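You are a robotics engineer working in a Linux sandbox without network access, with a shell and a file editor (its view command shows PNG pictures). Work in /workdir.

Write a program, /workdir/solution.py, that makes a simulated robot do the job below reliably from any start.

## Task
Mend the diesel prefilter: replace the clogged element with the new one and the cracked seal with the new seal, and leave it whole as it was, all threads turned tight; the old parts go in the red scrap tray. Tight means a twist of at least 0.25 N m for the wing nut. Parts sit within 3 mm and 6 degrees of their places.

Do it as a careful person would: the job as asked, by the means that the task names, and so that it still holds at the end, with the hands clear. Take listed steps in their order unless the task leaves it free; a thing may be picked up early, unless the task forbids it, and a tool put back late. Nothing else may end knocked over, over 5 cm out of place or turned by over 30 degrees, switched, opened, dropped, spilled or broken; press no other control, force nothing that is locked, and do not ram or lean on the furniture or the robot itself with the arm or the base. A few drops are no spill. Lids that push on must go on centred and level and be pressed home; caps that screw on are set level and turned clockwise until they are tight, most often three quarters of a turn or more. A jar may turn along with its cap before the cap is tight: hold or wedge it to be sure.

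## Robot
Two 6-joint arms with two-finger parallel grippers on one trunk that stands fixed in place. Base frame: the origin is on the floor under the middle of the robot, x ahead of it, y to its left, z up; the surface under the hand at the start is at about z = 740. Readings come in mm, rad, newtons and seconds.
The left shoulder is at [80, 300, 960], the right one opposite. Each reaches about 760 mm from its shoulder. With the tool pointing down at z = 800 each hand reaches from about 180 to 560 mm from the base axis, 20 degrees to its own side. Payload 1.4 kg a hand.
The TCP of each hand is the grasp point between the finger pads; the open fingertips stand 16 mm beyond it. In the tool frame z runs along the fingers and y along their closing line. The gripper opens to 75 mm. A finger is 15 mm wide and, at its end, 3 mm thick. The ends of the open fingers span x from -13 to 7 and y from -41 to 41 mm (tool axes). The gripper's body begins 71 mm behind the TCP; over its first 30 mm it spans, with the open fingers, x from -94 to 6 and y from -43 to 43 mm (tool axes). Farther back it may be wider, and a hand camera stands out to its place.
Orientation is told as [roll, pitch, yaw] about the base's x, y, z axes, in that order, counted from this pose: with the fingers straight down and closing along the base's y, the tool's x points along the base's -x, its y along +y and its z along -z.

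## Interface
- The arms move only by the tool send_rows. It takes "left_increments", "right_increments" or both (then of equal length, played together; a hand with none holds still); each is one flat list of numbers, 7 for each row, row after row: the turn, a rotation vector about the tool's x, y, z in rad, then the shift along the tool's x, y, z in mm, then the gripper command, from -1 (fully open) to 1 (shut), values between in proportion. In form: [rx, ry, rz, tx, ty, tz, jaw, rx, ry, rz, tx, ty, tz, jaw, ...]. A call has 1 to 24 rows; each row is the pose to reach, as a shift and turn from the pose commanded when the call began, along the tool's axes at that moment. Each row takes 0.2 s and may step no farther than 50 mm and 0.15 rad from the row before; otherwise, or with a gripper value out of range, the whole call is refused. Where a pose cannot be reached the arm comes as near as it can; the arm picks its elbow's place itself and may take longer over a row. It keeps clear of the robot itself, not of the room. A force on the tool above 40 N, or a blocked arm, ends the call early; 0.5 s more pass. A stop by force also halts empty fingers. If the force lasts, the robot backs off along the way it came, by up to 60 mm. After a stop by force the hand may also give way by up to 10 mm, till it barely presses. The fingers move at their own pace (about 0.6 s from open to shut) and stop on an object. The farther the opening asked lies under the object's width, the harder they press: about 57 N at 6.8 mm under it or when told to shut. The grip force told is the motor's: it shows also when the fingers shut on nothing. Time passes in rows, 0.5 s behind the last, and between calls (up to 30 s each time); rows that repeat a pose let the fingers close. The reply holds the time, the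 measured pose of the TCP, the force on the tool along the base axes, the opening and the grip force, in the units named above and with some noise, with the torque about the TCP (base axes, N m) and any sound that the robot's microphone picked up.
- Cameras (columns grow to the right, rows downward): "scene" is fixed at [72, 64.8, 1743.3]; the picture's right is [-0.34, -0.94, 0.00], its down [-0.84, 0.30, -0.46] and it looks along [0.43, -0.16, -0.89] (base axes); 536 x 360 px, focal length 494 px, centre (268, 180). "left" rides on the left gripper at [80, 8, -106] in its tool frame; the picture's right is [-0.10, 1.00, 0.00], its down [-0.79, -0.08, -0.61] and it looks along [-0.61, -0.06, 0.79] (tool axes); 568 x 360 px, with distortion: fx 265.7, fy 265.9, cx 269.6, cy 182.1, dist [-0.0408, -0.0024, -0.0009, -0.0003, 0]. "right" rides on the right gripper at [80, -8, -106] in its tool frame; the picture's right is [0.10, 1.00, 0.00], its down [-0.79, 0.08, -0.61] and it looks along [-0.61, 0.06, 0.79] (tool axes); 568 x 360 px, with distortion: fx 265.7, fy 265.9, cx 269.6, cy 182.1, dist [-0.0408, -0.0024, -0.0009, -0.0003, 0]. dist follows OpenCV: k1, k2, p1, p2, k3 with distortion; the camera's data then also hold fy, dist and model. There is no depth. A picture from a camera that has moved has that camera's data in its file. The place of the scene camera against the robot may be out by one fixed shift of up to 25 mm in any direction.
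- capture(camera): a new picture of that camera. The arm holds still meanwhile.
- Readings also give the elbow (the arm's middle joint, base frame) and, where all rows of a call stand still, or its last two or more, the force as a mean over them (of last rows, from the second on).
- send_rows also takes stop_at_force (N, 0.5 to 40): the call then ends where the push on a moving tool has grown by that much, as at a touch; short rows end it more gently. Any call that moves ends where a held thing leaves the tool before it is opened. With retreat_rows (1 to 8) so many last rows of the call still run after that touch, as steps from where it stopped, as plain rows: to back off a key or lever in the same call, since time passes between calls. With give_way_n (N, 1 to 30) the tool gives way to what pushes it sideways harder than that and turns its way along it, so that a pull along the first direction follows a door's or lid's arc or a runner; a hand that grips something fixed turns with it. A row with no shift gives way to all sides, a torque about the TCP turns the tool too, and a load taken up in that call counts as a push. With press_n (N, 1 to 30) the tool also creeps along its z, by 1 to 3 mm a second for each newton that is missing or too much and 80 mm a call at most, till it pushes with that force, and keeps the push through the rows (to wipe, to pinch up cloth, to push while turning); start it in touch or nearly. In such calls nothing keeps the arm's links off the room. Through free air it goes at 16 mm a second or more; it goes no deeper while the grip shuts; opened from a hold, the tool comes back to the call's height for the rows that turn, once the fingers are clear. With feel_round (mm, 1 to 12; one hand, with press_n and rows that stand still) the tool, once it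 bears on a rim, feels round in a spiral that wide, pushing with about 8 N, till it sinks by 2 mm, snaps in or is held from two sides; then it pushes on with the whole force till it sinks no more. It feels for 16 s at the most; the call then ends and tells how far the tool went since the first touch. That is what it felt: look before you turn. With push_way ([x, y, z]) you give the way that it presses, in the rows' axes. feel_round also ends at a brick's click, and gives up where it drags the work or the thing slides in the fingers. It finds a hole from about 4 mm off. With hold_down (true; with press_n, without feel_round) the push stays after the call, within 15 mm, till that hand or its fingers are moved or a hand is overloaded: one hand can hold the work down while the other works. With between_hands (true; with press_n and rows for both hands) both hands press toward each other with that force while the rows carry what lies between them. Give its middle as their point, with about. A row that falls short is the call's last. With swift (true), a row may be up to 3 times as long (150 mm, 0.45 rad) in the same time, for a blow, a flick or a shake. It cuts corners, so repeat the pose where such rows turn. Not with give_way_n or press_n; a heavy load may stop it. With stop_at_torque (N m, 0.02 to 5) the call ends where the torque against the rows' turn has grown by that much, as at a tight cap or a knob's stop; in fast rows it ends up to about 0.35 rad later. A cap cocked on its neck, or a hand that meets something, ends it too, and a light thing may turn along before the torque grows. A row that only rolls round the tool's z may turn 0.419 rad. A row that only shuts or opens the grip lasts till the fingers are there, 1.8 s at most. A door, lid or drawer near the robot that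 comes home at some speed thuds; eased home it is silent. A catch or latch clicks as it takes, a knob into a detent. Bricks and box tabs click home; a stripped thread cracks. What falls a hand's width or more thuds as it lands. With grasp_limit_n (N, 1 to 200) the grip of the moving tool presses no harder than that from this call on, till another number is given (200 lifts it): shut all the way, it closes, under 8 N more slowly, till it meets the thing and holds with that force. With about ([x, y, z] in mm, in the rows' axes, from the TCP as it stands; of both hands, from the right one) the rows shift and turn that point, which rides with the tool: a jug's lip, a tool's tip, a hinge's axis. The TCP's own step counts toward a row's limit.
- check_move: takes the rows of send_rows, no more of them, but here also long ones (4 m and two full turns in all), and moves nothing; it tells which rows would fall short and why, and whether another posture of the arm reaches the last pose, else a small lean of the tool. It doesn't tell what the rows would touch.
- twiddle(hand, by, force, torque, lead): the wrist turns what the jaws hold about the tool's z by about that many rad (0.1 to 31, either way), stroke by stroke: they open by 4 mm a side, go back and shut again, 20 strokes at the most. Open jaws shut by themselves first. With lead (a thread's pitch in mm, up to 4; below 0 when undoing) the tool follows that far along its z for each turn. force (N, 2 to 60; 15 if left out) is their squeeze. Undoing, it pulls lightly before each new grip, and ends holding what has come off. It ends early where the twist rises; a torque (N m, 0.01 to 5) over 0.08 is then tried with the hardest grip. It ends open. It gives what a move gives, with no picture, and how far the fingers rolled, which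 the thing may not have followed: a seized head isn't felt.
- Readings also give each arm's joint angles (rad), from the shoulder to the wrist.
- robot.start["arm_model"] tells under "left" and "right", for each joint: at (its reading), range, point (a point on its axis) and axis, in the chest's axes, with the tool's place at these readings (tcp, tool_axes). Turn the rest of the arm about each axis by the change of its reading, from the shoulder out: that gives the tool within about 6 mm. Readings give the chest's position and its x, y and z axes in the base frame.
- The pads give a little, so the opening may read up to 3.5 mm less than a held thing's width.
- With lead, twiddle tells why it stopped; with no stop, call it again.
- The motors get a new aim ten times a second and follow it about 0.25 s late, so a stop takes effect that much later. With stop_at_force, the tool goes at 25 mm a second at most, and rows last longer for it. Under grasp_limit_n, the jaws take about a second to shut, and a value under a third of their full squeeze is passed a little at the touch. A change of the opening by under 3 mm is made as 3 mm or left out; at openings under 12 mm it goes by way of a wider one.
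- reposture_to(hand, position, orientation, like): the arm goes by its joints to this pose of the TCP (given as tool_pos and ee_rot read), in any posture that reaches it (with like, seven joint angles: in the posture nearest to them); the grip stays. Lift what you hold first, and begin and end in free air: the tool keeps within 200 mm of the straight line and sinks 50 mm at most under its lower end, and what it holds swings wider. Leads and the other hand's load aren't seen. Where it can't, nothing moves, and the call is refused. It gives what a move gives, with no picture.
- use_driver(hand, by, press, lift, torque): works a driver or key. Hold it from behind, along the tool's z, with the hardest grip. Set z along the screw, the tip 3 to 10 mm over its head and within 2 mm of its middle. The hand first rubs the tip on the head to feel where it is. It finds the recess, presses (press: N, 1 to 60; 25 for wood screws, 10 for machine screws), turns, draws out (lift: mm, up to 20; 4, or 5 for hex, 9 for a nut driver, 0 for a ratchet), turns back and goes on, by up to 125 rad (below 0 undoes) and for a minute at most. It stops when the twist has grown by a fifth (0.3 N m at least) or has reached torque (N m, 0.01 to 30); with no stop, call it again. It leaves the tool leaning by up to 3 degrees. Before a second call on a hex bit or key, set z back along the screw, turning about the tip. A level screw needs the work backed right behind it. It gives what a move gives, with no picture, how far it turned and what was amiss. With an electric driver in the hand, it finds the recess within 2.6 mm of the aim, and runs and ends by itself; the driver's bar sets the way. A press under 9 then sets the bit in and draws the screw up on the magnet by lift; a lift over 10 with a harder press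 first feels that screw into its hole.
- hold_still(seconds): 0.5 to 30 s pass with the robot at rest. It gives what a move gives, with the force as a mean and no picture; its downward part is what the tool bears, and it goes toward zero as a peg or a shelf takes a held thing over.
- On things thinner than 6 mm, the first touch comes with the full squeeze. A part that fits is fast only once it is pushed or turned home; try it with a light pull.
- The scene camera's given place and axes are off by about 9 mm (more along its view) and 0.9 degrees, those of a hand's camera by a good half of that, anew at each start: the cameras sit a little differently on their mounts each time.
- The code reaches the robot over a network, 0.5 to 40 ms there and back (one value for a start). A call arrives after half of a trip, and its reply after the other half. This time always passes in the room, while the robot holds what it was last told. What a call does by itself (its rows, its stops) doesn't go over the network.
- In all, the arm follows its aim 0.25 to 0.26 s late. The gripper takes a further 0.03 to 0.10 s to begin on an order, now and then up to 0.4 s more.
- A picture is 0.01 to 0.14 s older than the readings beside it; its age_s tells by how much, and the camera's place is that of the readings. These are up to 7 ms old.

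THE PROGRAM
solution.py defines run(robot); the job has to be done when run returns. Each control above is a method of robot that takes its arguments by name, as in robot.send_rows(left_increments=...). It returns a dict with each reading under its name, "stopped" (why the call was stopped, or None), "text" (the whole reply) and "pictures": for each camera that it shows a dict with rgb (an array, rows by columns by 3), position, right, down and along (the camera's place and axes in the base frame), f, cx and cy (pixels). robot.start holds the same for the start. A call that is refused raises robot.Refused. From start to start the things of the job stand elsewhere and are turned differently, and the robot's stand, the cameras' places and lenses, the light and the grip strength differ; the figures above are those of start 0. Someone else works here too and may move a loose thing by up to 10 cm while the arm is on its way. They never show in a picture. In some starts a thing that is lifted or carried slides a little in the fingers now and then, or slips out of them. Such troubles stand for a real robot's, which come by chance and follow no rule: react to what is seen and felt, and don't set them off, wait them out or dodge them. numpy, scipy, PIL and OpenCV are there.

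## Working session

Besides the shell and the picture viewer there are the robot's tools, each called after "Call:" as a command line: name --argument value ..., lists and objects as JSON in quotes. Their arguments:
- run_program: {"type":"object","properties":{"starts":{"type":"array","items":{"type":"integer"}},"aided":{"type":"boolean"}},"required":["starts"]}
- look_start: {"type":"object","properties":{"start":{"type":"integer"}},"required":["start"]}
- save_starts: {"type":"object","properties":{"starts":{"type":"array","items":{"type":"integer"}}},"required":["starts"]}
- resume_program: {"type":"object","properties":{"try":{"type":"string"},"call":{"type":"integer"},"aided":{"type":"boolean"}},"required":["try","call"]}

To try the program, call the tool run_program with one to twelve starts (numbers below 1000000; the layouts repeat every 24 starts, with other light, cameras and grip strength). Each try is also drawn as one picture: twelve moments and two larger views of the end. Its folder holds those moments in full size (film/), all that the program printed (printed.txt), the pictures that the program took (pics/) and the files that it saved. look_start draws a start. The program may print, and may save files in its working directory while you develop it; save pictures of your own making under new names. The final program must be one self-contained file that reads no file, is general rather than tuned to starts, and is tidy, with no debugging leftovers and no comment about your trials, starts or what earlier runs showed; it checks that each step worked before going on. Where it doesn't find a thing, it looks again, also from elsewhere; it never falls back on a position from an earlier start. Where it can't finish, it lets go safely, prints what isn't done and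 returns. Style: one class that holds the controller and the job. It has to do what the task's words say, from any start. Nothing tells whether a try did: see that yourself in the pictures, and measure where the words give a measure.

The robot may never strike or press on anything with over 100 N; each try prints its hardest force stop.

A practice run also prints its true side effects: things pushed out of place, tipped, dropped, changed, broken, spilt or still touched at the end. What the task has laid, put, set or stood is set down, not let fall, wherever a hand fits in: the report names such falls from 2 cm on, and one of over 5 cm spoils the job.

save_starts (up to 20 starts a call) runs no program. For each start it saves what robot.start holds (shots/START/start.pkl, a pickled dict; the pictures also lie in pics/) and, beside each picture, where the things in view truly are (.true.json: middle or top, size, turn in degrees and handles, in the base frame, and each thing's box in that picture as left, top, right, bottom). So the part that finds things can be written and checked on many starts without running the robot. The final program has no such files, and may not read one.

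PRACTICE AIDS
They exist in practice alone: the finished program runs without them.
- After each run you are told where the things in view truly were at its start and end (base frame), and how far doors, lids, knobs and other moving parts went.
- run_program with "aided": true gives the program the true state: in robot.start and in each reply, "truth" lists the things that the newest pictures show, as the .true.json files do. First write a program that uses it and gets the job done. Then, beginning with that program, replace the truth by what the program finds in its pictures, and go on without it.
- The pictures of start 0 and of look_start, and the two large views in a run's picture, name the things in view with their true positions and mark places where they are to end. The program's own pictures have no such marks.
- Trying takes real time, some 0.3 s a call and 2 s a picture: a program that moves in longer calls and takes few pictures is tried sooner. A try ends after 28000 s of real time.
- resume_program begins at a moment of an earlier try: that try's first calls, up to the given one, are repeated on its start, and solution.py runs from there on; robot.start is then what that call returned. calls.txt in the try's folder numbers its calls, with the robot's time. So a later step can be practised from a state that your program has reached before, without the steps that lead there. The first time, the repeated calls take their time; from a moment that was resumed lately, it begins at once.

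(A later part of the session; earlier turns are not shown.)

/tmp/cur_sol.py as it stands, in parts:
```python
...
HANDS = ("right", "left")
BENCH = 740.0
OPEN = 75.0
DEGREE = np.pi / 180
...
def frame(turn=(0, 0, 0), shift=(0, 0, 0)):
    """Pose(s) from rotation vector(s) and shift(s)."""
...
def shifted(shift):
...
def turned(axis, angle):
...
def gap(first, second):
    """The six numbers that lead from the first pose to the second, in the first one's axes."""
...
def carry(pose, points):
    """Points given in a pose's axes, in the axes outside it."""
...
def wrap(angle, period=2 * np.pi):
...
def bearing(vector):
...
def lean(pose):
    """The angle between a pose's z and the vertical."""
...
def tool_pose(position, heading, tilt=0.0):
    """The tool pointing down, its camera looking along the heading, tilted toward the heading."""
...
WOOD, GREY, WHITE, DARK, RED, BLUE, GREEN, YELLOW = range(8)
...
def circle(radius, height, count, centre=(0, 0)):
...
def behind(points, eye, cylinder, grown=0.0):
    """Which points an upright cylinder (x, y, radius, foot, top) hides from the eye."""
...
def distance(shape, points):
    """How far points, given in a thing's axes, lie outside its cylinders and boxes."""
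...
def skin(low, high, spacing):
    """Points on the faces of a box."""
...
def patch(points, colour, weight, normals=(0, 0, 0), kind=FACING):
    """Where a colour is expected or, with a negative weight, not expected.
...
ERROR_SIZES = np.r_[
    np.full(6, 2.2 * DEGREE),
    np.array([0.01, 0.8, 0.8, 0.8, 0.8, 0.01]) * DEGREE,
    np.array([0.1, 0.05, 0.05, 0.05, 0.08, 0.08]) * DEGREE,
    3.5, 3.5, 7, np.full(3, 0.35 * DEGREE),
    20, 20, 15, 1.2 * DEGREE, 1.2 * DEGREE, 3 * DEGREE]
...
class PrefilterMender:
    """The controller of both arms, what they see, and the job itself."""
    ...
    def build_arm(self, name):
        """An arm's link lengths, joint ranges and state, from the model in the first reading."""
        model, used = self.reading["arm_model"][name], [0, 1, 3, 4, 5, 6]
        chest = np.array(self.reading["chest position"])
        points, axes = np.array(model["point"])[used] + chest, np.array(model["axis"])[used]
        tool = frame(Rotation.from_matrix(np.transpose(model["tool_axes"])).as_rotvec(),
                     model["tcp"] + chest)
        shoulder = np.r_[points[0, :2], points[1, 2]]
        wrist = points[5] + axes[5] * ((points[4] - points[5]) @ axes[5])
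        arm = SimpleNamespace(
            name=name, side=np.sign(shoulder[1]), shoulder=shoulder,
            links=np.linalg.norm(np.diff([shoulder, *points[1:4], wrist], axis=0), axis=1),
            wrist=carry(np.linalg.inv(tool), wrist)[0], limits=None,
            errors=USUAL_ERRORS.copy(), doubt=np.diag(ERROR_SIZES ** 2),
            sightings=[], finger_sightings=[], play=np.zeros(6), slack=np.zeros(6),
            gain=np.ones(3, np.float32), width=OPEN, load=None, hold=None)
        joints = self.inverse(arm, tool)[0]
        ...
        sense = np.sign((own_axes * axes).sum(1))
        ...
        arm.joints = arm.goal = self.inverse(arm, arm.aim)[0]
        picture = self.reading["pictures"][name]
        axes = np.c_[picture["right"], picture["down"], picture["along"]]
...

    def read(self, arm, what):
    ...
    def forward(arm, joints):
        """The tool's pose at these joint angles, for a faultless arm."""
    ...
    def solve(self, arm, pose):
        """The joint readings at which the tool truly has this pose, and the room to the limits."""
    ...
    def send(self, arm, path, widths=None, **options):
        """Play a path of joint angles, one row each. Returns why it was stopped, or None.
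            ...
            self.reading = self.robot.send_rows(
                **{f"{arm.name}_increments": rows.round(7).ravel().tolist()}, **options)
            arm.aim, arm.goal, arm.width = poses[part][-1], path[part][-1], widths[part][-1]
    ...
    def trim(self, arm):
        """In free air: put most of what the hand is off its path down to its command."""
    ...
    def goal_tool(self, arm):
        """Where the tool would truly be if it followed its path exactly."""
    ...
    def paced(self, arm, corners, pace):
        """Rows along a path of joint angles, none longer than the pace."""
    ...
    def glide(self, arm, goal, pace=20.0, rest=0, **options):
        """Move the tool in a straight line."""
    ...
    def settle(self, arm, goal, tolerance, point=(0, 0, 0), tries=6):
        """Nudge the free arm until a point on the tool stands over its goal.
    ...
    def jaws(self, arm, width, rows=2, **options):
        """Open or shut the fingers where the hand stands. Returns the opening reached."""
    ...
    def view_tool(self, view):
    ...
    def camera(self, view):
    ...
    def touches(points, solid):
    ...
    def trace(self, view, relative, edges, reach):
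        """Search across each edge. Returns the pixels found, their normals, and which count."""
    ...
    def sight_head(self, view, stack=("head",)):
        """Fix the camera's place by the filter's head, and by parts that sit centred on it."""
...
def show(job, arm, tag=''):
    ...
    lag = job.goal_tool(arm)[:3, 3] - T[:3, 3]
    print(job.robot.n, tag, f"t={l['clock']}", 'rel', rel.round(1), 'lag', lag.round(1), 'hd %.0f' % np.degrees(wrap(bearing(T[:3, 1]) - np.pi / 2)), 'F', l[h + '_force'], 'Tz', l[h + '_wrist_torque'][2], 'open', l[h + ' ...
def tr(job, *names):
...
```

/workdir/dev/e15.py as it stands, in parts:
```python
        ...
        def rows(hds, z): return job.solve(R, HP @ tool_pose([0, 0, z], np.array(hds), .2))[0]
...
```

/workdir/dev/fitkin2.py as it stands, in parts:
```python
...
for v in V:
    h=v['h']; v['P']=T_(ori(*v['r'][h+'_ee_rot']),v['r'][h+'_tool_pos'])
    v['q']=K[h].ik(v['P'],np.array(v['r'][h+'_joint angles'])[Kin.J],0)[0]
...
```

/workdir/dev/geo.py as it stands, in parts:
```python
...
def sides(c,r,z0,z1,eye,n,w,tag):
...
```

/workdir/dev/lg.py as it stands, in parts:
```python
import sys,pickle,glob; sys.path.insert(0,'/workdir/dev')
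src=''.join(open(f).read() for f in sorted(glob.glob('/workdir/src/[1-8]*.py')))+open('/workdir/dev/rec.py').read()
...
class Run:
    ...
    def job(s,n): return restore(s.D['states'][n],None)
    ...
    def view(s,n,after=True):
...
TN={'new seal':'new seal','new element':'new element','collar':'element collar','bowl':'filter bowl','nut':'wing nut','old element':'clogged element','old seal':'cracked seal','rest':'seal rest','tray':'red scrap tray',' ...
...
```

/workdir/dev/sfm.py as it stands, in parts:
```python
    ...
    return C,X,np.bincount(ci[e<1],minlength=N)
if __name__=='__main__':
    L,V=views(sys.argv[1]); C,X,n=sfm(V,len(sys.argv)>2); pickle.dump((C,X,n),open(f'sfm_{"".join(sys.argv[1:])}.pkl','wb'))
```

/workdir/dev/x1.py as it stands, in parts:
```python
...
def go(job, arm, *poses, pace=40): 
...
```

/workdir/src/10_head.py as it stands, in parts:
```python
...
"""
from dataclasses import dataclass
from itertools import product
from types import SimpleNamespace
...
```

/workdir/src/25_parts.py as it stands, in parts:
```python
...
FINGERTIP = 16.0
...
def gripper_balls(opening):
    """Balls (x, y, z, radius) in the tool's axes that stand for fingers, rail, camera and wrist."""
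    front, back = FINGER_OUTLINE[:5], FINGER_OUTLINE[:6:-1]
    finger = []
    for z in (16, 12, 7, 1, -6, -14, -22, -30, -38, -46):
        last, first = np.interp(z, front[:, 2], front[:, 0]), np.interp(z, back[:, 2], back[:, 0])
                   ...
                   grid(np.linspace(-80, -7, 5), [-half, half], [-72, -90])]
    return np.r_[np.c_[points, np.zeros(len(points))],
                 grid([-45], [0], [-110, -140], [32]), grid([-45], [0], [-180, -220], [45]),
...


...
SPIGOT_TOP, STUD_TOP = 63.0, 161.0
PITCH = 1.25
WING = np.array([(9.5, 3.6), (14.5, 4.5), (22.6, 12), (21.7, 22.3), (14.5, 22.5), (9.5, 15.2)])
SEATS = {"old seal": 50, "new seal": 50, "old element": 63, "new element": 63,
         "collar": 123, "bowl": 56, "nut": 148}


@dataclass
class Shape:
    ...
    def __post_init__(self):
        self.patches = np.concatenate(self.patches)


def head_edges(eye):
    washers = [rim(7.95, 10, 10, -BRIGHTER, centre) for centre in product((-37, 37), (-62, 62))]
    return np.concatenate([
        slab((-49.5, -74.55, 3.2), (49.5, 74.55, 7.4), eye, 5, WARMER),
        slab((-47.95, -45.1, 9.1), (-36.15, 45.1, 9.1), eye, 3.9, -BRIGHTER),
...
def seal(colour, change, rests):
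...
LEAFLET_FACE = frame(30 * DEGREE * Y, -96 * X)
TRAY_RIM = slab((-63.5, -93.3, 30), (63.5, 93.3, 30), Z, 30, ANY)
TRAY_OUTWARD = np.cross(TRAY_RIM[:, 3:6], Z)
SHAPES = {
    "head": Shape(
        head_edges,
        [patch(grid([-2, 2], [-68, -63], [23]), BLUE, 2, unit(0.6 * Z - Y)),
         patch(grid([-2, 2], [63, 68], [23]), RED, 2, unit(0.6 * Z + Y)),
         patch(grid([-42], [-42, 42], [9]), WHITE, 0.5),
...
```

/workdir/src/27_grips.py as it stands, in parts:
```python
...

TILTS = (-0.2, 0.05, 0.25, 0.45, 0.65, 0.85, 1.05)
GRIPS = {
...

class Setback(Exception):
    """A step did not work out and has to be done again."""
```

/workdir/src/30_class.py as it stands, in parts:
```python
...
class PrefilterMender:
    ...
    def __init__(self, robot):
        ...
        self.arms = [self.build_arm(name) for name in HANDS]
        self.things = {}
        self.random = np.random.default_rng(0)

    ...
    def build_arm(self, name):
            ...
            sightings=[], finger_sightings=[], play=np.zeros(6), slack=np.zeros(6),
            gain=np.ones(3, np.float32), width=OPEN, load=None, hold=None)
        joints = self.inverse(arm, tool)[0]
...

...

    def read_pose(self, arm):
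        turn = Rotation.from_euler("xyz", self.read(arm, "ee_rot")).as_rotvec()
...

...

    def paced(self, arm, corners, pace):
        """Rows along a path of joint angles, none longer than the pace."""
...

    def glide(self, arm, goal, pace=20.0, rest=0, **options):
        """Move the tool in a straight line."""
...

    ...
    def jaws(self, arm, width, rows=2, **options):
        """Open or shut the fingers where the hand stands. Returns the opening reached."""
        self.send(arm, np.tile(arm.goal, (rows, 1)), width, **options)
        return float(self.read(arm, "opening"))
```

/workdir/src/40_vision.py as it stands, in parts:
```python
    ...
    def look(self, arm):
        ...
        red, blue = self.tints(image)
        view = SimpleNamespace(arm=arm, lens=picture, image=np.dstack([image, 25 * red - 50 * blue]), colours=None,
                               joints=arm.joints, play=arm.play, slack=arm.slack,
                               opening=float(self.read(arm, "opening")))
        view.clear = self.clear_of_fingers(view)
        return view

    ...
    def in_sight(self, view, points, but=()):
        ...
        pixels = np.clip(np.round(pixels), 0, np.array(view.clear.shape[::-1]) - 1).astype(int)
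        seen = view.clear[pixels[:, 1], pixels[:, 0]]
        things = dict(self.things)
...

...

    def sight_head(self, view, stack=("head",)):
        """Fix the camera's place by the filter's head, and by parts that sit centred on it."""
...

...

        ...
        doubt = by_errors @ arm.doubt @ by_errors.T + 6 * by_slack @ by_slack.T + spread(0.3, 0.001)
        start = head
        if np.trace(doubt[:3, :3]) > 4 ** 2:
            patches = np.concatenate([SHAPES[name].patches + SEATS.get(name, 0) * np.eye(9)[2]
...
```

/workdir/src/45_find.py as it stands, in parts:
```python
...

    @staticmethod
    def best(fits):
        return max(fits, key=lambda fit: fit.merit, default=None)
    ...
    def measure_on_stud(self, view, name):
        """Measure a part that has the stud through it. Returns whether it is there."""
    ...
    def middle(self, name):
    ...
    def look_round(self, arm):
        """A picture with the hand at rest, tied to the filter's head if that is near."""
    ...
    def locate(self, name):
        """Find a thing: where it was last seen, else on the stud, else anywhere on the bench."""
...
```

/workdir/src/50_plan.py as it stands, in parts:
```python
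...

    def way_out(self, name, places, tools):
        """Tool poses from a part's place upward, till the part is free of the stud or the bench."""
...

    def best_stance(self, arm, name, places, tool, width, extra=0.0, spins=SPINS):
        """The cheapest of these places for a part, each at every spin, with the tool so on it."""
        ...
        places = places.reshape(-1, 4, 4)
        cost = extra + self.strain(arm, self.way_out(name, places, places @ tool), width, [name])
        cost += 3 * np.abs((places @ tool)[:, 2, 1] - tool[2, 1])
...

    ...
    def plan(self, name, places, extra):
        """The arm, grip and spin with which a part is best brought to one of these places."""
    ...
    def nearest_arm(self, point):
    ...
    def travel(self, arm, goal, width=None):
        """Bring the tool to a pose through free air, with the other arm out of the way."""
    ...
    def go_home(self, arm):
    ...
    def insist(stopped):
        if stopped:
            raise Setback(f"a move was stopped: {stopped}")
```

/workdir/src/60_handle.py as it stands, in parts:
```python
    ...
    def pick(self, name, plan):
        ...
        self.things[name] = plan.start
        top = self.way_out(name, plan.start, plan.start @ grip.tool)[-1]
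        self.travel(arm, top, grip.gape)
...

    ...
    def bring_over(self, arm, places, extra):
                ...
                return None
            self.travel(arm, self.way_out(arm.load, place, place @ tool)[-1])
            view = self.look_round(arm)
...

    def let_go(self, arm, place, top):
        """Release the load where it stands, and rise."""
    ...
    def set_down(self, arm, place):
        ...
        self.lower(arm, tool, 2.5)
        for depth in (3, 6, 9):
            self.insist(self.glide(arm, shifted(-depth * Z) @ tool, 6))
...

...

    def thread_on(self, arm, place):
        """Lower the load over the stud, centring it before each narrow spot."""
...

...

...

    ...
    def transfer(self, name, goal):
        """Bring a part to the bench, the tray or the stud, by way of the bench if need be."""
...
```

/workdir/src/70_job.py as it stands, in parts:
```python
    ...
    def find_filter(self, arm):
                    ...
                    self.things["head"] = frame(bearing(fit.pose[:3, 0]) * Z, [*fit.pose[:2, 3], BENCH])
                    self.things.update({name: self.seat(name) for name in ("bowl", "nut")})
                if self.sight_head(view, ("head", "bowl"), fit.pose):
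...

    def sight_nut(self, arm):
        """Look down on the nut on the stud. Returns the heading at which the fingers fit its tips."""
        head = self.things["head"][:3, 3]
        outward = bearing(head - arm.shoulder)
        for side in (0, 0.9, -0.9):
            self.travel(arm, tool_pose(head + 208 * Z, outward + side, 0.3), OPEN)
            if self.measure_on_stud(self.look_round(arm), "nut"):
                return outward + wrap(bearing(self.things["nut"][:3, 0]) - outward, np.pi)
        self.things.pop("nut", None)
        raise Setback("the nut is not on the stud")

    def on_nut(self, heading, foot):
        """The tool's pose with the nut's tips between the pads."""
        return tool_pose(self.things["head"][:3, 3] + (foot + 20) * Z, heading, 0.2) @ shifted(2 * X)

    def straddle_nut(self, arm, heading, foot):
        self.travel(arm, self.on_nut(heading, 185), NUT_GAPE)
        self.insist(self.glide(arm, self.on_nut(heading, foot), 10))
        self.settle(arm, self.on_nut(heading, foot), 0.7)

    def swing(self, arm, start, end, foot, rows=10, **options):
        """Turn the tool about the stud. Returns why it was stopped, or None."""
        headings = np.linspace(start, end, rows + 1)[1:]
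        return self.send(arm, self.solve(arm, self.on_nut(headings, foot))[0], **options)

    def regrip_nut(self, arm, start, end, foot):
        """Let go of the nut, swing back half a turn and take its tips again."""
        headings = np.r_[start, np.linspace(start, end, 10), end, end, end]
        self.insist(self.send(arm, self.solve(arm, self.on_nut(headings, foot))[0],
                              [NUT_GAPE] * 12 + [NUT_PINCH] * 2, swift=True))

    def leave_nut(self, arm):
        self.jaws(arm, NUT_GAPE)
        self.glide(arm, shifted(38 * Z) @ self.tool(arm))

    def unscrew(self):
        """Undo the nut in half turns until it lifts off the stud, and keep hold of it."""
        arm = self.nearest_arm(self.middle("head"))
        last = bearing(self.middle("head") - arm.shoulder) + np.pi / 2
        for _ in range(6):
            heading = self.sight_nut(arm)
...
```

```bash
cd /workdir && python3 - <<'E'
def sub(p,*pairs):
    s=open(p).read()
    for a,b in zip(pairs[::2],pairs[1::2]):
        assert s.count(a)==1,(p,a,s.count(a)); s=s.replace(a,b)
    open(p,'w').write(s)
def cut(p,a,b,new):
    s=open(p).read(); i=s.index(a); j=s.index(b,i+1) if b else len(s); open(p,'w').write(s[:i]+new+s[j:])
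open('dev/ed.py','w').write('''def sub(p,*pairs):
    import glob; p=glob.glob(f'/workdir/src/{p}_*')[0] if isinstance(p,int) else p
    s=open(p).read()
    for a,b in zip(pairs[::2],pairs[1::2]):
        assert s.count(a)==1,(p,a,s.count(a)); s=s.replace(a,b)
    open(p,'w').write(s)
def cut(p,a,b,new):
    import glob; p=glob.glob(f'/workdir/src/{p}_*')[0] if isinstance(p,int) else p
    s=open(p).read(); i=s.index(a); j=s.index(b,i+1) if b else len(s); open(p,'w').write(s[:i]+new+s[j:])
''')
import sys; sys.path.insert(0,'dev')
from ed import *
sub(10,"from dataclasses import dataclass\n","from contextlib import suppress\nfrom dataclasses import dataclass\n")
sub(25,"        self.patches = np.concatenate(self.patches)\n",'''        self.patches = np.concatenate(self.patches)
        self.shell = np.concatenate(
            [circle(radius, height, 4 * int(radius / 6 + 1), (x, y))
             for x, y, radius, foot, top in self.cylinders for height in (foot, top)]
            + [carry(middle, skin(-half, half, 1000)) for middle, half in self.boxes] + [[(0, 0, 0)]])
        self.bounds = self.shell.min(0), self.shell.max(0)
''',
"    return np.r_[np.c_[points, np.zeros(len(points))],","    return np.r_[np.c_[points, np.interp(points[:, 2], (-55, -14, 12), (0, -3, -10))],",
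'''for fingers, rail, camera and wrist."""''','''for fingers, rail, camera and wrist.

    The radii at the fingertips are negative: they are placed exactly, and may touch lightly.
    """''',
"PITCH = 1.25\n","PITCH, NUT_FREE = 1.25, 155.5\n",
'''"collar": 123, "bowl": 56, "nut": 148}
''','''"collar": 123, "bowl": 56, "nut": 148}
RINGS = ("old seal", "new seal")
''',
"TRAY_RIM = slab","BARE_BENCH = patch(np.r_[circle(15, 0, 4), circle(45, 0, 8)], WOOD, 1)\nTRAY_RIM = slab")
sub(27,"TILTS = (",'''TRUNK = 105.0
NUT_GAPE, NUT_PINCH, NUT_SQUEEZE = 57, 41, 38
SPINS = np.arange(24) * np.pi / 12
TILTS = (''','''

class Setback''','''# On the way down the stud: at which heights of its foot a part meets a narrow spot, and with
# which of its own heights; then the height at which it is let go.
GATES = {
    "new seal": ([(66, 0)], 63),
    "new element": ([(STUD_TOP, 0)], SEATS["new element"]),
    "collar": ([(STUD_TOP, 0)], SEATS["collar"]),
    "bowl": ([(145, 0), (75, 86)], SEATS["bowl"]),
    "nut": ([(STUD_TOP, 0)], NUT_FREE),
}


class Setback''')
sub(30,"        self.things = {}\n","        self.things, self.surveys, self.failures, self.last_seen = {}, [], {}, None\n",
"width=OPEN, load=None, hold=None)","width=OPEN, at_home=False, load=None, grip=None, hold=None)",
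"    def read_pose(self, arm):",'''    def opening(self, arm):
        return float(self.read(arm, "opening"))

    def read_pose(self, arm):''',
'''        return float(self.read(arm, "opening"))
'''.join(["        self.send(arm, np.tile(arm.goal, (rows, 1)), width, **options)\n",""]),'''        self.send(arm, np.tile(arm.goal, (rows, 1)), width, **options)
        return self.opening(arm)

''',
'''            if stopped:
                return stopped
''','''            if arm.load and ("left the tool" in (stopped or "") or self.opening(arm) < 2.5):
                name, arm.load, self.last_seen = arm.load, None, (self.tool(arm) @ arm.hold)[:3, 3]
                raise Setback(f"the {name} has slipped out of the fingers")
            if stopped:
                return stopped
''')
cut(30,"    def paced(","    def glide(",'''    def paced(self, arm, corners, pace, turn=0.115):
        """Rows along a path of joint angles, none longer than the pace."""
        corners = np.vstack([arm.goal, corners])
        fine = np.vstack([corners[:1]] + [np.linspace(a, b, 13)[1:]
                                          for a, b in zip(corners, corners[1:])])
        poses = self.forward(arm, fine)
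        steps = np.linalg.norm(gap(poses[:-1], poses[1:]).reshape(-1, 2, 3), axis=2)
        return self.rows_by_time(fine, (steps / (pace, turn)).max(1))

    @staticmethod
    def rows_by_time(path, durations):
        time = np.r_[0, np.cumsum(durations + 1e-9)]
        moments = np.linspace(0, time[-1], int(np.ceil(time[-1])) + 1)[1:]
        return np.transpose([np.interp(moments, time, column) for column in path.T])

''')
cut(40,"        view = SimpleNamespace(arm=arm, lens","        view.clear =",'''        view = SimpleNamespace(arm=arm, lens=picture, colours=None, opening=self.opening(arm),
                               image=np.dstack([image, 25 * red - 50 * blue]),
                               joints=arm.joints, play=arm.play, slack=arm.slack)
''')
cut(40,"        seen = view.clear[pixels[:, 1], pixels[:, 0]]","    @staticmethod\n    def touches",'''        held = {view.arm.load: self.view_tool(view) @ view.arm.hold} if view.arm.load else {}
        return view.clear[pixels[:, 1], pixels[:, 0]] & ~self.hidden(camera[:3, 3], points, but, held)

    def hidden(self, eye, points, but=(), held=()):
        """Which points the known things hide from the eye."""
        hidden = np.zeros(len(points), bool)
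        for name, pose in {**self.things, **dict(held)}.items():
            if name not in but:
                local = carry(np.linalg.inv(pose), np.r_[points, [eye]])
                for solid in SHAPES[name].cylinders:
                    hidden |= behind(local[:-1], local[-1], solid, 1.5) & ~self.touches(local[:-1], solid)
                    hidden |= behind(local[:-1], local[-1], solid, -0.7)
        return hidden

''')
sub(40,'def sight_head(self, view, stack=("head",)):','def sight_head(self, view, stack=("head",), start=None):',
'''        start = head
        if np.trace(doubt[:3, :3]) > 4 ** 2:''','''        if start is None and np.trace(doubt[:3, :3]) > 4 ** 2:''')
sub(50,'def way_out(self, name, places, tools):','def way_out(self, places, tools):','self.way_out(name, places, places @ tool)','self.way_out(places, places @ tool)')
sub(60,'self.way_out(name, plan.start,','self.way_out(plan.start,','self.way_out(arm.load, place,','self.way_out(place,')
cut(60,"        for depth in (3, 6, 9):","    def thread_on",'''        self.insist(self.glide(arm, shifted((-1 if arm.load in RINGS else -4) * Z) @ tool, 6))
        self.let_go(arm, place, top)

''')
cut(70,"    def sight_nut(",None,'''    def sight_nut(self, arm):
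        """Look down on the nut on the stud. Returns the heading across its wings, and its height."""
        head = self.things["head"][:3, 3]
        for side in (0, 0.9, -0.9):
            self.travel(arm, tool_pose(head + 208 * Z, self.outward(arm) + side, 0.3), OPEN)
            if self.measure_on_stud(self.look_round(arm), "nut"):
                nut = self.things["nut"]
                return bearing(nut[:3, 0]), np.clip(nut[2, 3] - BENCH, SEATS["nut"], NUT_FREE)
        raise Setback("the nut is not on the stud")

    def outward(self, arm):
        return bearing(self.middle("head") - arm.shoulder)

    def on_nut(self, heading, foot):
        """The tool's pose with the tips of the nut's wings between the pads."""
        return tool_pose(self.things["head"][:3, 3] + (foot + 20.5) * Z, heading, 0.2) @ shifted(3 * X)

    def straddle_nut(self, arm, heading, foot):
        self.travel(arm, self.on_nut(heading, foot + 32), NUT_GAPE)
        self.insist(self.glide(arm, self.on_nut(heading, foot), 10))
        self.settle(arm, self.on_nut(heading, foot), 0.7)

    def swing(self, arm, start, end, foot, rows, **options):
        """Turn the tool about the stud. Returns why it was stopped, or None."""
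        headings = np.linspace(start, end, rows + 1)[1:]
        return self.send(arm, self.solve(arm, self.on_nut(headings, foot))[0], **options)

    def regrip_nut(self, arm, start, end, foot):
        """Let go of the nut, swing back half a turn and take its tips again."""
        headings = np.r_[start, np.linspace(start, end, 10), end, end, end]
        self.insist(self.send(arm, self.solve(arm, self.on_nut(headings, foot))[0],
                              [NUT_GAPE] * 12 + [NUT_PINCH] * 2, swift=True))

    def leave_nut(self, arm):
        self.jaws(arm, NUT_GAPE)
        self.glide(arm, shifted(34 * Z) @ self.tool(arm))

    def unscrew(self):
        """Undo the nut in half turns until it lifts off the stud, and keep hold of it."""
        arm, grip = self.nearest_arm(self.middle("head")), GRIPS["nut"][0]
        end = self.outward(arm) + np.pi / 2
        for _ in range(6):
            heading, foot = self.sight_nut(arm)
            turn = (end - heading - 0.25) % np.pi + 0.25
            self.straddle_nut(arm, end - turn, foot)
            self.jaws(arm, NUT_SQUEEZE, grasp_limit_n=200)
            for stroke in range(5):
                if stroke:
                    turn = np.pi
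                    self.regrip_nut(arm, end, end - turn, foot)
                self.insist(self.swing(arm, end - turn, end, foot, 10 if stroke else 20, swift=True))
                foot = min(foot + PITCH * turn / (2 * np.pi), NUT_FREE)
                if foot > NUT_FREE - 0.8:
                    held = self.tool(arm)
                    self.glide(arm, self.on_nut(end, foot + 11), 6)
                    if (self.tool(arm) - held)[2, 3] > 6 and abs(self.opening(arm) - grip.width) < 2:
                        del self.things["nut"]
                        nut = frame(end * Z, self.things["head"][:3, 3] + foot * Z)
                        arm.load, arm.grip, arm.hold = "nut", grip, np.linalg.inv(held) @ nut
                        return
                    self.glide(arm, self.on_nut(end, foot))
            self.leave_nut(arm)
        raise Setback("the nut does not come off")

    def screw_on(self):
        """Put the nut on the stud, run it down in half turns and tighten it."""
        self.transfer("nut", "stud")
        arm, snug = self.nearest_arm(self.middle("head")), False
        end = self.outward(arm) - np.pi / 2
        for _ in range(9):
            heading, foot = self.sight_nut(arm)
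            turn = (heading - end - 0.25) % np.pi + 0.25
            self.straddle_nut(arm, end + turn, foot)
            if snug and self.tighten(arm, end + turn, foot):
                return
            snug = not snug and self.run_down(arm, end + turn, end, foot)
        raise Setback("the nut does not get tight")

    def run_down(self, arm, start, end, foot):
        """Give the nut a few half turns, pressing at first. Returns whether it has met the bowl."""
        self.jaws(arm, NUT_PINCH, grasp_limit_n=200)
        stopped = self.swing(arm, start, end, foot - 6 * (foot > NUT_FREE - 2), 24, stop_at_torque=0.15)
        for _ in range(4):
            if not stopped:
                foot = max(foot - PITCH / 2, SEATS["nut"])
                self.regrip_nut(arm, end, end + np.pi, foot)
                stopped = self.swing(arm, end + np.pi, end, foot, 23, stop_at_torque=0.15)
        self.leave_nut(arm)
        return bool(stopped)

    def tighten(self, arm, heading, foot):
        """Twist the nut home. Returns whether it took the torque and has stayed there."""
        self.jaws(arm, NUT_SQUEEZE, grasp_limit_n=200)
        stopped = self.swing(arm, heading, heading - 0.55, foot, 22, stop_at_torque=0.55) or ""
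        reached = bearing(self.tool(arm)[:3, 1]) - np.pi / 2
        self.leave_nut(arm)
        heading, foot = self.sight_nut(arm)
        return "torque" in stopped and wrap(heading - reached, np.pi) < 0.15 and foot < SEATS["nut"] + 3

    def reach_for_seal(self, name, tool, width, heading=None):
        """Come down round the stud to just above the seal. Returns the arm and its way up."""
        arm, seat = self.nearest_arm(self.middle("head")), self.seat(name)
        aside = wrap(bearing(seat[:3, 0]) + SPINS - self.outward(arm))
        extra = 10 * (np.abs(aside) - 1.3 if heading is None else aside - heading) ** 2
        cost, place = self.best_stance(arm, name, seat[None], tool, width, extra)
        if not np.isfinite(cost):
            raise Setback(f"the hand has no room round the {name}")
        way = self.way_out(place, place @ tool)
        self.travel(arm, way[-1], width)
        self.settle(arm, way[-1], 2)
        self.insist(self.glide(arm, shifted(25 * Z) @ way[0], 14))
        self.trim(arm)
        self.look_round(arm)
        return arm, way

    def seal_seated(self, name):
        """Look whether a seal lies level in its seat."""
        self.locate(name)
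        off = gap(self.seat(name), self.things[name])
        return np.linalg.norm(off[:3]) < 2.5 and lean(self.things[name]) < 3.5 * DEGREE

    def unseat_old_seal(self):
        """Pull the old seal out of its seat, and leave it lying on the spigot."""
        tool = tool_pose(3 * Z, 0, -0.3) @ shifted(-7 * Z)
        arm, way = self.reach_for_seal("old seal", tool, OPEN)
        self.insist(self.glide(arm, way[0], 10))
        self.settle(arm, way[0], 1)
        self.jaws(arm, 0, grasp_limit_n=40)
        held = self.tool(arm)
        self.glide(arm, shifted(30 * Z) @ held, 15)
        self.settle(arm, shifted(17 * Z) @ held, 0.6)
        self.glide(arm, shifted(11 * Z) @ held)
        self.jaws(arm, OPEN)
        self.glide(arm, way[-1], 20)
        if self.seal_seated("old seal"):
            raise Setback("the old seal is still in its seat")

    def fit_new_seal(self):
        """Lay the new seal on the spigot and press it home with the fingertips, from both sides."""
        self.transfer("new seal", "stud")
        corner = np.array([-6.5, 0, FINGERTIP])
        tool = tool_pose(6 * Z, 0, -0.33) @ shifted(-corner)
        for heading in (1.3, -1.3):
            arm, way = self.reach_for_seal("new seal", tool, 48.5, heading)
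            self.settle(arm, shifted(19 * Z) @ way[0], 0.6, corner)
            self.glide(arm, shifted(4 * Z) @ way[0], 8)
            for force in (16, 28):
                self.send(arm, np.tile(arm.goal, (12, 1)), press_n=force, push_way=(-way[0][2, :3]).tolist())
            self.glide(arm, shifted(20 * Z) @ way[0])
            self.trim(arm)
            self.glide(arm, way[-1], 20)
        if not self.seal_seated("new seal"):
            raise Setback("the new seal is not home in its seat")

    def clear_away(self):
        """Put down whatever is still held, and take both hands away."""
        for arm in self.arms:
            if arm.load:
                self.transfer(arm.load, "bench")
        for arm in self.arms:
            self.go_home(arm)

    def persist(self, action, *arguments):
        """Do a step, anew after each setback. Returns whether it got done."""
        for _ in range(8):
            try:
                action(*arguments)
                return True
            except (Setback, self.robot.Refused) as trouble:
                print(f"Setback: {trouble}")
        return False

    def mend(self):
        steps = [
            ("find the filter and the new parts", self.survey),
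            ("unscrew the wing nut", self.unscrew),
            ("put the wing nut aside", self.transfer, "nut", "bench"),
            ("take off the bowl", self.transfer, "bowl", "bench"),
            ("take off the collar", self.transfer, "collar", "bench"),
            ("put the clogged element in the tray", self.transfer, "old element", "tray"),
            ("pull off the cracked seal", self.unseat_old_seal),
            ("put the cracked seal in the tray", self.transfer, "old seal", "tray"),
            ("fit the new seal", self.fit_new_seal),
            ("fit the new element", self.transfer, "new element", "stud"),
            ("put the collar back", self.transfer, "collar", "stud"),
            ("put the bowl back", self.transfer, "bowl", "stud"),
            ("screw the wing nut tight", self.screw_on)]
        while steps and self.persist(*steps[0][1:]):
            del steps[0]
        self.persist(self.clear_away)
        print("Not done: " + "; ".join(what for what, *_ in steps) if steps else "The filter is mended.")
''')
sub(70,'''for name in ("bowl", "nut")})''','''for name in SEATS if "new" not in name})''')
E
cat > src/90_run.py <<'E'


def run(robot):
    PrefilterMender(robot).mend()
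E
grep -h -i "torque" runs/035_start16/printed.txt runs/036_start16/printed.txt | cut -c1-330 | head -4
```

```text
456 tight t=631.0 rel [ -2.4  -1.7 167.8] lag [0. 0. 0.] hd 50 F [0.4, 0.2, 1.9] Tz -0.05 open 44.6 58.6 stopped in row 7 (right hand): the torque grew by the amount asked; the commanded pose is now the measured one 
466 tight t=637.9 rel [ -2.6  -2.2 168.6] lag [0. 0. 0.] hd 45 F [-1.1, -0.4, 0.7] Tz -0.06 open 44.6 58.2 stopped in row 6 (right hand): the torque grew by the amount asked; the commanded pose is now the measured one 
477 tight t=647.7 rel [ -3.   -1.1 168. ] lag [0. 0. 0.] hd 38 F [0.6, 0.9, 0.1] Tz -0.05 open 44.6 57.6 stopped in row 9 (right hand): the torque grew by the amount asked; the commanded pose is now the measured one 
```

```bash
cd /workdir && df -h . | tail -1; ls shots | head -30 | tr '\n' ' '; ls shots/3 shots/3/pics; python3 -c "
import json;d=json.load(open('shots/3/pics/000_scene.true.json'));print(str(d)[:700])"
```

```text
/dev/vda        252G  2.7G   79G   4% /
0 1 10 11 12 13 14 15 16 17 18 19 2 20 21 22 23 3 4 5 6 7 8 9 shots/3:
pics
start.pkl

shots/3/pics:
000_left.json
000_left.png
000_left.true.json
000_right.json
000_right.png
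000_right.true.json
000_scene.json
000_scene.png
000_scene.true.json
{'time_s': 0.0, 'things': [{'name': 'new seal', 'centre': [270.0, -262.0, 755.0], 'size': [58.0, 58.0, 6.0], 'yaw': -112.0, 'tilt': 0, 'foot_top_z': [752.0, 758.0], 'box': [305, 190, 330, 212]}, {'name': 'new element', 'centre': [286.0, -176.0, 770.0], 'size': [41.0, 41.0, 60.0], 'yaw': 70.0, 'tilt': 0, 'foot_top_z': [740.0, 800.0], 'box': [279, 201, 298, 231]}, {'name': 'element collar', 'centre': [400.0, -100.0, 872.0], 'size': [34.0, 34.0, 19.0], 'yaw': -90.0, 'tilt': 0, 'foot_top_z': [863.0, 882.0]}, {'name': 'filter bowl', 'centre': [400.0, -100.0, 842.0], 'size': [56.0, 56.0, 92.0], 'yaw': -90.0, 'tilt': 0, 'foot_top_z': [796.0, 888.0], 'box': [210, 165, 239, 212]}, {'name': 'wing nut'
```

```bash
cd /workdir && cat > dev/dry.py <<'E'
# planning-only dry run: perfect kinematics, vision stubbed
import sys; sys.path.insert(0,'/workdir/dev')
from lg import *
import json
def layout(n):
    T={}
    for f in glob.glob(f'/workdir/shots/{n}/pics/*.true.json'):
        for t in json.load(open(f))['things']: T[t['name']]=t
    W={k:frame(Z*np.radians(T[v]['yaw']+90),[*T[v]['centre'][:2],T[v]['foot_top_z'][0]]) for k,v in TN.items() if v in T}
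    W['head']=shifted([*W['bowl'][:2,3],BENCH]); W.setdefault('tray',shifted(270*Y)@W['head'])
    return W
class Fake:
    Refused=KeyError
    def __init__(s,n): s.start=pickle.load(open(f'/workdir/shots/{n}/start.pkl','rb')); s.r={k:v for k,v in s.start.items() if k!='pictures'}; s.t=0; s.n=0
    def send_rows(s,**k):
        h='left' if 'left_increments' in k else 'right'; rows=np.reshape(k[h+'_increments'],(-1,7)); arm=s.job.arms[HANDS.index(h)]
        P=frame(np.r_[np.zeros((1,3)),rows[:,:3]],np.r_[np.zeros((1,3)),rows[:,3:6]]); d=np.linalg.norm(gap(P[:-1],P[1:]).reshape(-1,2,3),axis=2).max(0)/(3 if k.get('swift') else 1)
        assert d[0]<=50 and d[1]<=.15,d
        T=arm.aim@P[-1]; s.t+=.2*len(rows)+.5; s.n+=1
        s.r={**s.r,h+'_tool_pos':T[:3,3],h+'_ee_rot':Rotation.from_matrix((T@turned(Y,-np.pi))[:3,:3]).as_euler('xyz'),'stopped':None,'text':''}
        w=(1-rows[-1,6])*OPEN/2; s.r[h+'_opening']=44.8 if round(w) in (38,41) else w if w>1 else s.job.gw
        if 'stop_at_torque' in k: s.r['stopped']='torque'
        return s.r
class Dry(PrefilterMender):
    def survey(s):
        s.things=dict(s.W); s.last_seen=s.middle('head'); s.surveys=[0]; s.gw=58; s.notes=[]
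        for a in s.arms: a.sightings=[0]*5; a.errors=a.errors+s.random.normal(size=30)*ERROR_SIZES*np.r_[np.full(24,.8),np.full(6,.4)]
        for a in s.arms: s.go_home(a)
    def likeness(s,v,p,poses): return np.ones(len(poses))
    def look_round(s,arm): s.jaws(arm,arm.width,1); s.robot.t+=2
    def measure(s,*a): return True
    measure_on_stud=measure_rest=check_load=measure
    def review(s,*a,**k): return True
    def settle(s,arm,goal,*a,**k): s.send(arm,s.paced(arm,s.solve(arm,goal)[0],20)); s.robot.t+=1.4
    def unscrew(s): s.things['nut']=shifted(7*Z)@s.things['nut']; super().unscrew()
    def tighten(s,arm,*a): super().tighten(arm,*a); return True
    def seal_seated(s,n): s.things[n]=s.seat(n)@shifted(10*Z*(n=='old seal')); return super().seal_seated(n)
    def pick(s,name,plan):
        s.gw=plan.grip.width; s.notes.append(f"{name.replace(' ','')[:4]}:{plan.arm.name[0]}{[g is plan.grip for g in GRIPS[name]].index(True)}/{plan.cost:.0f}"); super().pick(name,plan)
    def send(s,arm,path,*a,**k):
        q=np.atleast_2d(path); room=min((q-arm.limits[0]).min(),(arm.limits[1]-q).min(),q[:,2].min()-.3)
        if room<.02: s.notes.append(f'ROOM{room:.2f}@'+'/'.join(f.name for f in traceback.extract_stack()[-4:-1]))
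        return super().send(arm,path,*a,**k)
def one(n,seed=0,move=False):
    W=layout(n); rng=np.random.default_rng(seed*100+n)
    if not {'new seal','new element'}<=set(W): print(n,'incomplete',set(TN)-set(W)); return
    if move:
        k=rng.choice(['new seal','new element'])
        while 1:
            a=rng.uniform(0,7); P=W[k].copy(); P[:2,3]+=rng.uniform(40,100)*np.array([np.cos(a),np.sin(a)]); P[2,3]=BENCH
            if P[0,3]>200 and min(distance(SHAPES[o],carry(np.linalg.inv(Q),P[:3,3]))[0] for o,Q in W.items() if o!=k)>45: break
        W[k]=P; print(k,P[:2,3].round(),end=' ')
    R=Fake(n); j=R.job=Dry(R); j.W=W; j.random=rng; t=time.time(); j.mend(); print(n,f'{R.t:.0f}s {R.n} calls cpu {time.time()-t:.0f}',*dict.fromkeys(j.notes))
if __name__=='__main__':
    for n in eval(sys.argv[1]): one(n,int(sys.argv[2]),len(sys.argv)>3)
E
export OMP_NUM_THREADS=1 OPENBLAS_NUM_THREADS=1; python3 dev/dry.py '[16,0,2]' 0 2>&1 | tail -30
```

```text
/tmp/cur_sol.py:1320: RuntimeWarning: divide by zero encountered in divide
  cost += np.where(apart > 62, 60 / apart, np.inf)
The filter is mended.
16 555s 286 calls cpu 22 bowl:r2/5 coll:r2/5 olde:r3/4 olds:l3/9 news:r3/8 newe:r3/3 coll:r2/3 bowl:r2/2 nut:r2/3
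Setback: 'collar'
Setback: 'collar'
Setback: 'collar'
Setback: 'collar'
Setback: 'collar'
Setback: 'collar'
Setback: 'collar'
Setback: 'collar'
Not done: take off the collar; put the clogged element in the tray; pull off the cracked seal; put the cracked seal in the tray; fit the new seal; fit the new element; put the collar back; put the bowl back; screw the wing nut tight
0 111s 58 calls cpu 4 bowl:r3/4
The filter is mended.
2 537s 278 calls cpu 22 bowl:l3/4 coll:l2/5 olde:l3/4 olds:l3/9 news:l3/8 newe:l3/3 coll:l2/3 bowl:l3/2 nut:l2/3
```

```bash
cd /workdir && python3 - <<'E'
import sys; sys.path.insert(0,'dev')
from ed import *
sub('dev/dry.py',"    return W\n","    for k in SEATS:\n        if 'new' not in k: W[k]=W['head']@shifted(SEATS[k]*Z)\n    return W\n","Refused=KeyError","Refused=EOFError")
sub(50,"60 / apart","120 / (apart + 60)")
E
export OMP_NUM_THREADS=1 OPENBLAS_NUM_THREADS=1; (python3 dev/dry.py 'range(12)' 0 > /tmp/o1 2>&1 & python3 dev/dry.py 'range(12,24)' 0 > /tmp/o2 2>&1; wait); cat /tmp/o1 /tmp/o2 | grep -v mended | uniq -c | cut -c5-260
```

```text
  1 0 540s 277 calls cpu 18 bowl:r3/4 coll:r2/5 olde:r4/6 olds:r1/10 news:r3/8 newe:r3/3 coll:r2/3 bowl:r3/2 nut:r2/4 ROOM0.00@run_down/leave_nut/glide
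  1 1 564s 287 calls cpu 22 bowl:r3/5 coll:r2/5 olde:r4/6 olds:l3/9 news:l3/9 newe:r3/3 coll:r2/3 bowl:r3/2 nut:r2/4
  1 2 537s 278 calls cpu 22 bowl:l3/4 coll:l2/5 olde:l3/5 olds:l3/10 news:l3/8 newe:l3/3 coll:l2/3 bowl:l3/2 nut:l2/3
  1 3 537s 279 calls cpu 23 bowl:r2/4 coll:r2/5 olde:r3/5 olds:r1/10 news:r3/9 newe:r3/3 coll:r2/3 bowl:r2/2 nut:r2/3
  1 4 562s 287 calls cpu 23 bowl:r2/4 coll:r2/4 olde:r3/5 olds:l3/9 news:r3/9 newe:r3/3 coll:r2/3 bowl:r2/2 nut:r2/3
  1 5 542s 281 calls cpu 22 bowl:r3/4 coll:r2/4 olde:r3/6 olds:r1/10 news:r3/9 newe:r3/3 coll:r2/3 bowl:r3/2 nut:r2/3
  1 6 546s 280 calls cpu 24 bowl:r3/4 coll:r2/5 olde:r3/5 olds:r1/10 news:l3/8 newe:r3/3 coll:r2/3 bowl:r3/2 nut:r2/3
  1 7 547s 280 calls cpu 21 bowl:r3/3 coll:r2/5 olde:r3/6 olds:r1/10 news:l1/10 newe:r3/3 coll:r2/3 bowl:r3/2 nut:r2/4
  1 8 560s 286 calls cpu 24 bowl:r3/3 coll:r2/5 olde:r4/6 olds:l3/9 news:l1/10 newe:r3/3 coll:r2/3 bowl:r3/2 nut:r2/4 ROOM-0.03@run_down/leave_nut/glide ROOM-0.01@screw_on/sight_nut/travel
  1 9 554s 285 calls cpu 23 bowl:r3/4 coll:r2/5 olde:l4/5 olds:l3/10 news:r3/10 newe:r3/3 coll:r2/3 bowl:r3/2 nut:r2/4
  8 Setback: there is no free way for the hand
  1 Not done: fit the new seal; fit the new element; put the collar back; put the bowl back; screw the wing nut tight
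  1 10 300s 148 calls cpu 22 bowl:r3/4 coll:r2/5 olde:r3/5 olds:l3/9 news:l1/9
  1 11 561s 284 calls cpu 20 ROOM-0.07@unscrew/straddle_nut/travel ROOM0.02@unscrew/straddle_nut/glide ROOM-0.01@unscrew/unscrew/swing ROOM-0.08@unscrew/unscrew/glide ROOM-0.04@transfer/bring_over/travel bowl:r3/4 coll:r3/5 olde:r4/6 olds:r1/10 news:r3/8 n
  1 12 535s 277 calls cpu 21 bowl:r2/4 coll:r2/5 olde:r4/5 olds:r1/10 news:r1/8 newe:r3/3 coll:r2/3 bowl:r2/2 nut:r2/3
  1 13 553s 283 calls cpu 23 bowl:l3/8 coll:l2/6 olde:l3/6 olds:l1/10 news:l1/8 newe:l3/3 coll:l2/3 bowl:l3/2 nut:l2/3
  1 14 552s 281 calls cpu 21 bowl:l3/5 coll:l2/5 olde:l3/5 olds:l1/10 news:l1/9 newe:l3/5 coll:l2/3 bowl:l3/2 nut:l2/4 ROOM-0.04@run_down/leave_nut/glide ROOM-0.01@screw_on/sight_nut/travel
  1 15 546s 282 calls cpu 25 bowl:l3/7 coll:l2/6 olde:l3/6 olds:l1/10 news:l3/8 newe:l3/3 coll:l2/3 bowl:l3/2 nut:l2/3
  1 16 555s 286 calls cpu 23 bowl:r2/5 coll:r2/5 olde:r3/5 olds:l3/9 news:r3/8 newe:r3/3 coll:r2/3 bowl:r2/2 nut:r2/3
  1 17 554s 281 calls cpu 25 bowl:l3/4 coll:l2/5 olde:l3/5 olds:l1/10 news:l3/9 newe:r4/4 coll:r3/3 bowl:r4/3 nut:r3/4 ROOM0.01@run_down/leave_nut/glide
  1 18 557s 284 calls cpu 24 bowl:r3/4 coll:r2/5 olde:r3/5 olds:l3/9 news:l3/9 newe:r3/3 coll:r2/3 bowl:r3/2 nut:r2/3
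  1 19 566s 285 calls cpu 23 bowl:r3/4 coll:r2/5 olde:r3/5 olds:l3/9 news:l3/9 newe:r3/3 coll:r2/3 bowl:r3/2 nut:r2/3
  1 20 537s 280 calls cpu 25 bowl:l3/6 coll:l2/6 olde:l3/5 olds:l1/10 news:l3/8 newe:l4/3 coll:l2/3 bowl:l3/2 nut:l2/3
  1 21 550s 283 calls cpu 23 bowl:r3/3 coll:r2/5 olde:r4/6 olds:l3/9 news:r3/9 newe:r3/3 coll:r2/3 bowl:r3/2 nut:r2/4
  1 22 555s 279 calls cpu 22 bowl:l3/7 coll:l2/6 olde:l3/6 olds:l1/10 news:l1/9 newe:l3/3 coll:l2/3 bowl:l3/2 nut:l1/4
  1 23 564s 286 calls cpu 20 bowl:r3/4 coll:r2/5 olde:r4/5 olds:l3/9 news:r1/9 newe:r3/3 coll:r2/3 bowl:r3/2 nut:r2/4
```

```bash
cd /workdir && cat > /tmp/a.py <<'E'
import sys; sys.path.insert(0,'/workdir/dev')
from dry import *
old=Dry.route
def route(s,arm,goal,width):
    try: return old(s,arm,goal,width)
    except Setback:
        print(arm.name,arm.load,s.goal_tool(arm)[:3,3],goal[:3,3],arm.goal,s.solve(arm,goal),{k:v[:3,3].round() for k,v in s.things.items()})
        c=s.clearance
        def cl(*a,**k): f=c(*a,**k); print(f[::2].round().astype(int)); return f
        s.clearance=cl
        try: old(s,arm,goal,width)
        finally: sys.exit()
Dry.route=route
one(10)
E
python3 /tmp/a.py 2>&1 | head -12
```

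```text
left None [ 238.37 -238.39  857.8 ] [ 246.92 -297.75  809.55] [-1.23  0.76  1.19  0.55 -0.01 -0.05] (array([-1.22,  0.97,  1.1 ,  0.49, -0.18, -1.85]), np.float64(0.2136124687276466)) {'new seal': array([ 266., -325.,  752.]), 'new element': array([ 440., -109.,  740.]), 'rest': array([ 266., -325.,  740.]), 'tray': array([350., 120., 740.]), 'leaflet': array([ 624., -110.,  740.]), 'head': array([ 350., -150.,  740.]), 'nut': array([ 360., -330.,  740.]), 'bowl': array([ 465., -435.,  740.]), 'collar': array([ 330., -405.,  740.]), 'old element': array([350.,  70., 744.]), 'old seal': array([370., 170., 752.])}
[52 44 36 29 22 16 11  6  1 -2 -5 -7 -8 -9 -9 -8 -6 -6 -5 -3  0  4  8 13]
[52 49 41 33 26 19 13  8  4  0 -4 -6 -8 -8 -9 -8 -6 -6 -5 -3  0  3  7 12 14 14 14 13 13 13]
[52 52 52 53 53 53 53 47 40 32 25 19 13  8  3  0 -3 -6 -7 -8 -7 -6 -5 -5 -4 -1  1  5  9 14 14 14 14 13 13]
[52 49 41 33 27 20 14  9  5  1 -2 -4 -6 -7 -7 -6 -4 -4 -3 -1  2  5  9 14 15 15 15 15 14 14 14 14 14 13 13]
[52 52 52 53 53 53 53 48 40 32 25 19 13  8  4  0 -3 -5 -7 -7 -7 -6 -5 -4 -3 -1  2  5  9 14 15 15 15 15 14 14 14 14 14 13 13]
[52 52 52 53 53 53 53 53 54 54 47 39 32 25 18 13  8  3  0 -3 -5 -6 -7 -7 -5 -4 -4 -2  0  3  7 11 16 16 15 15 15 15 15 14 14 14 14 14 13 13 13]
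```

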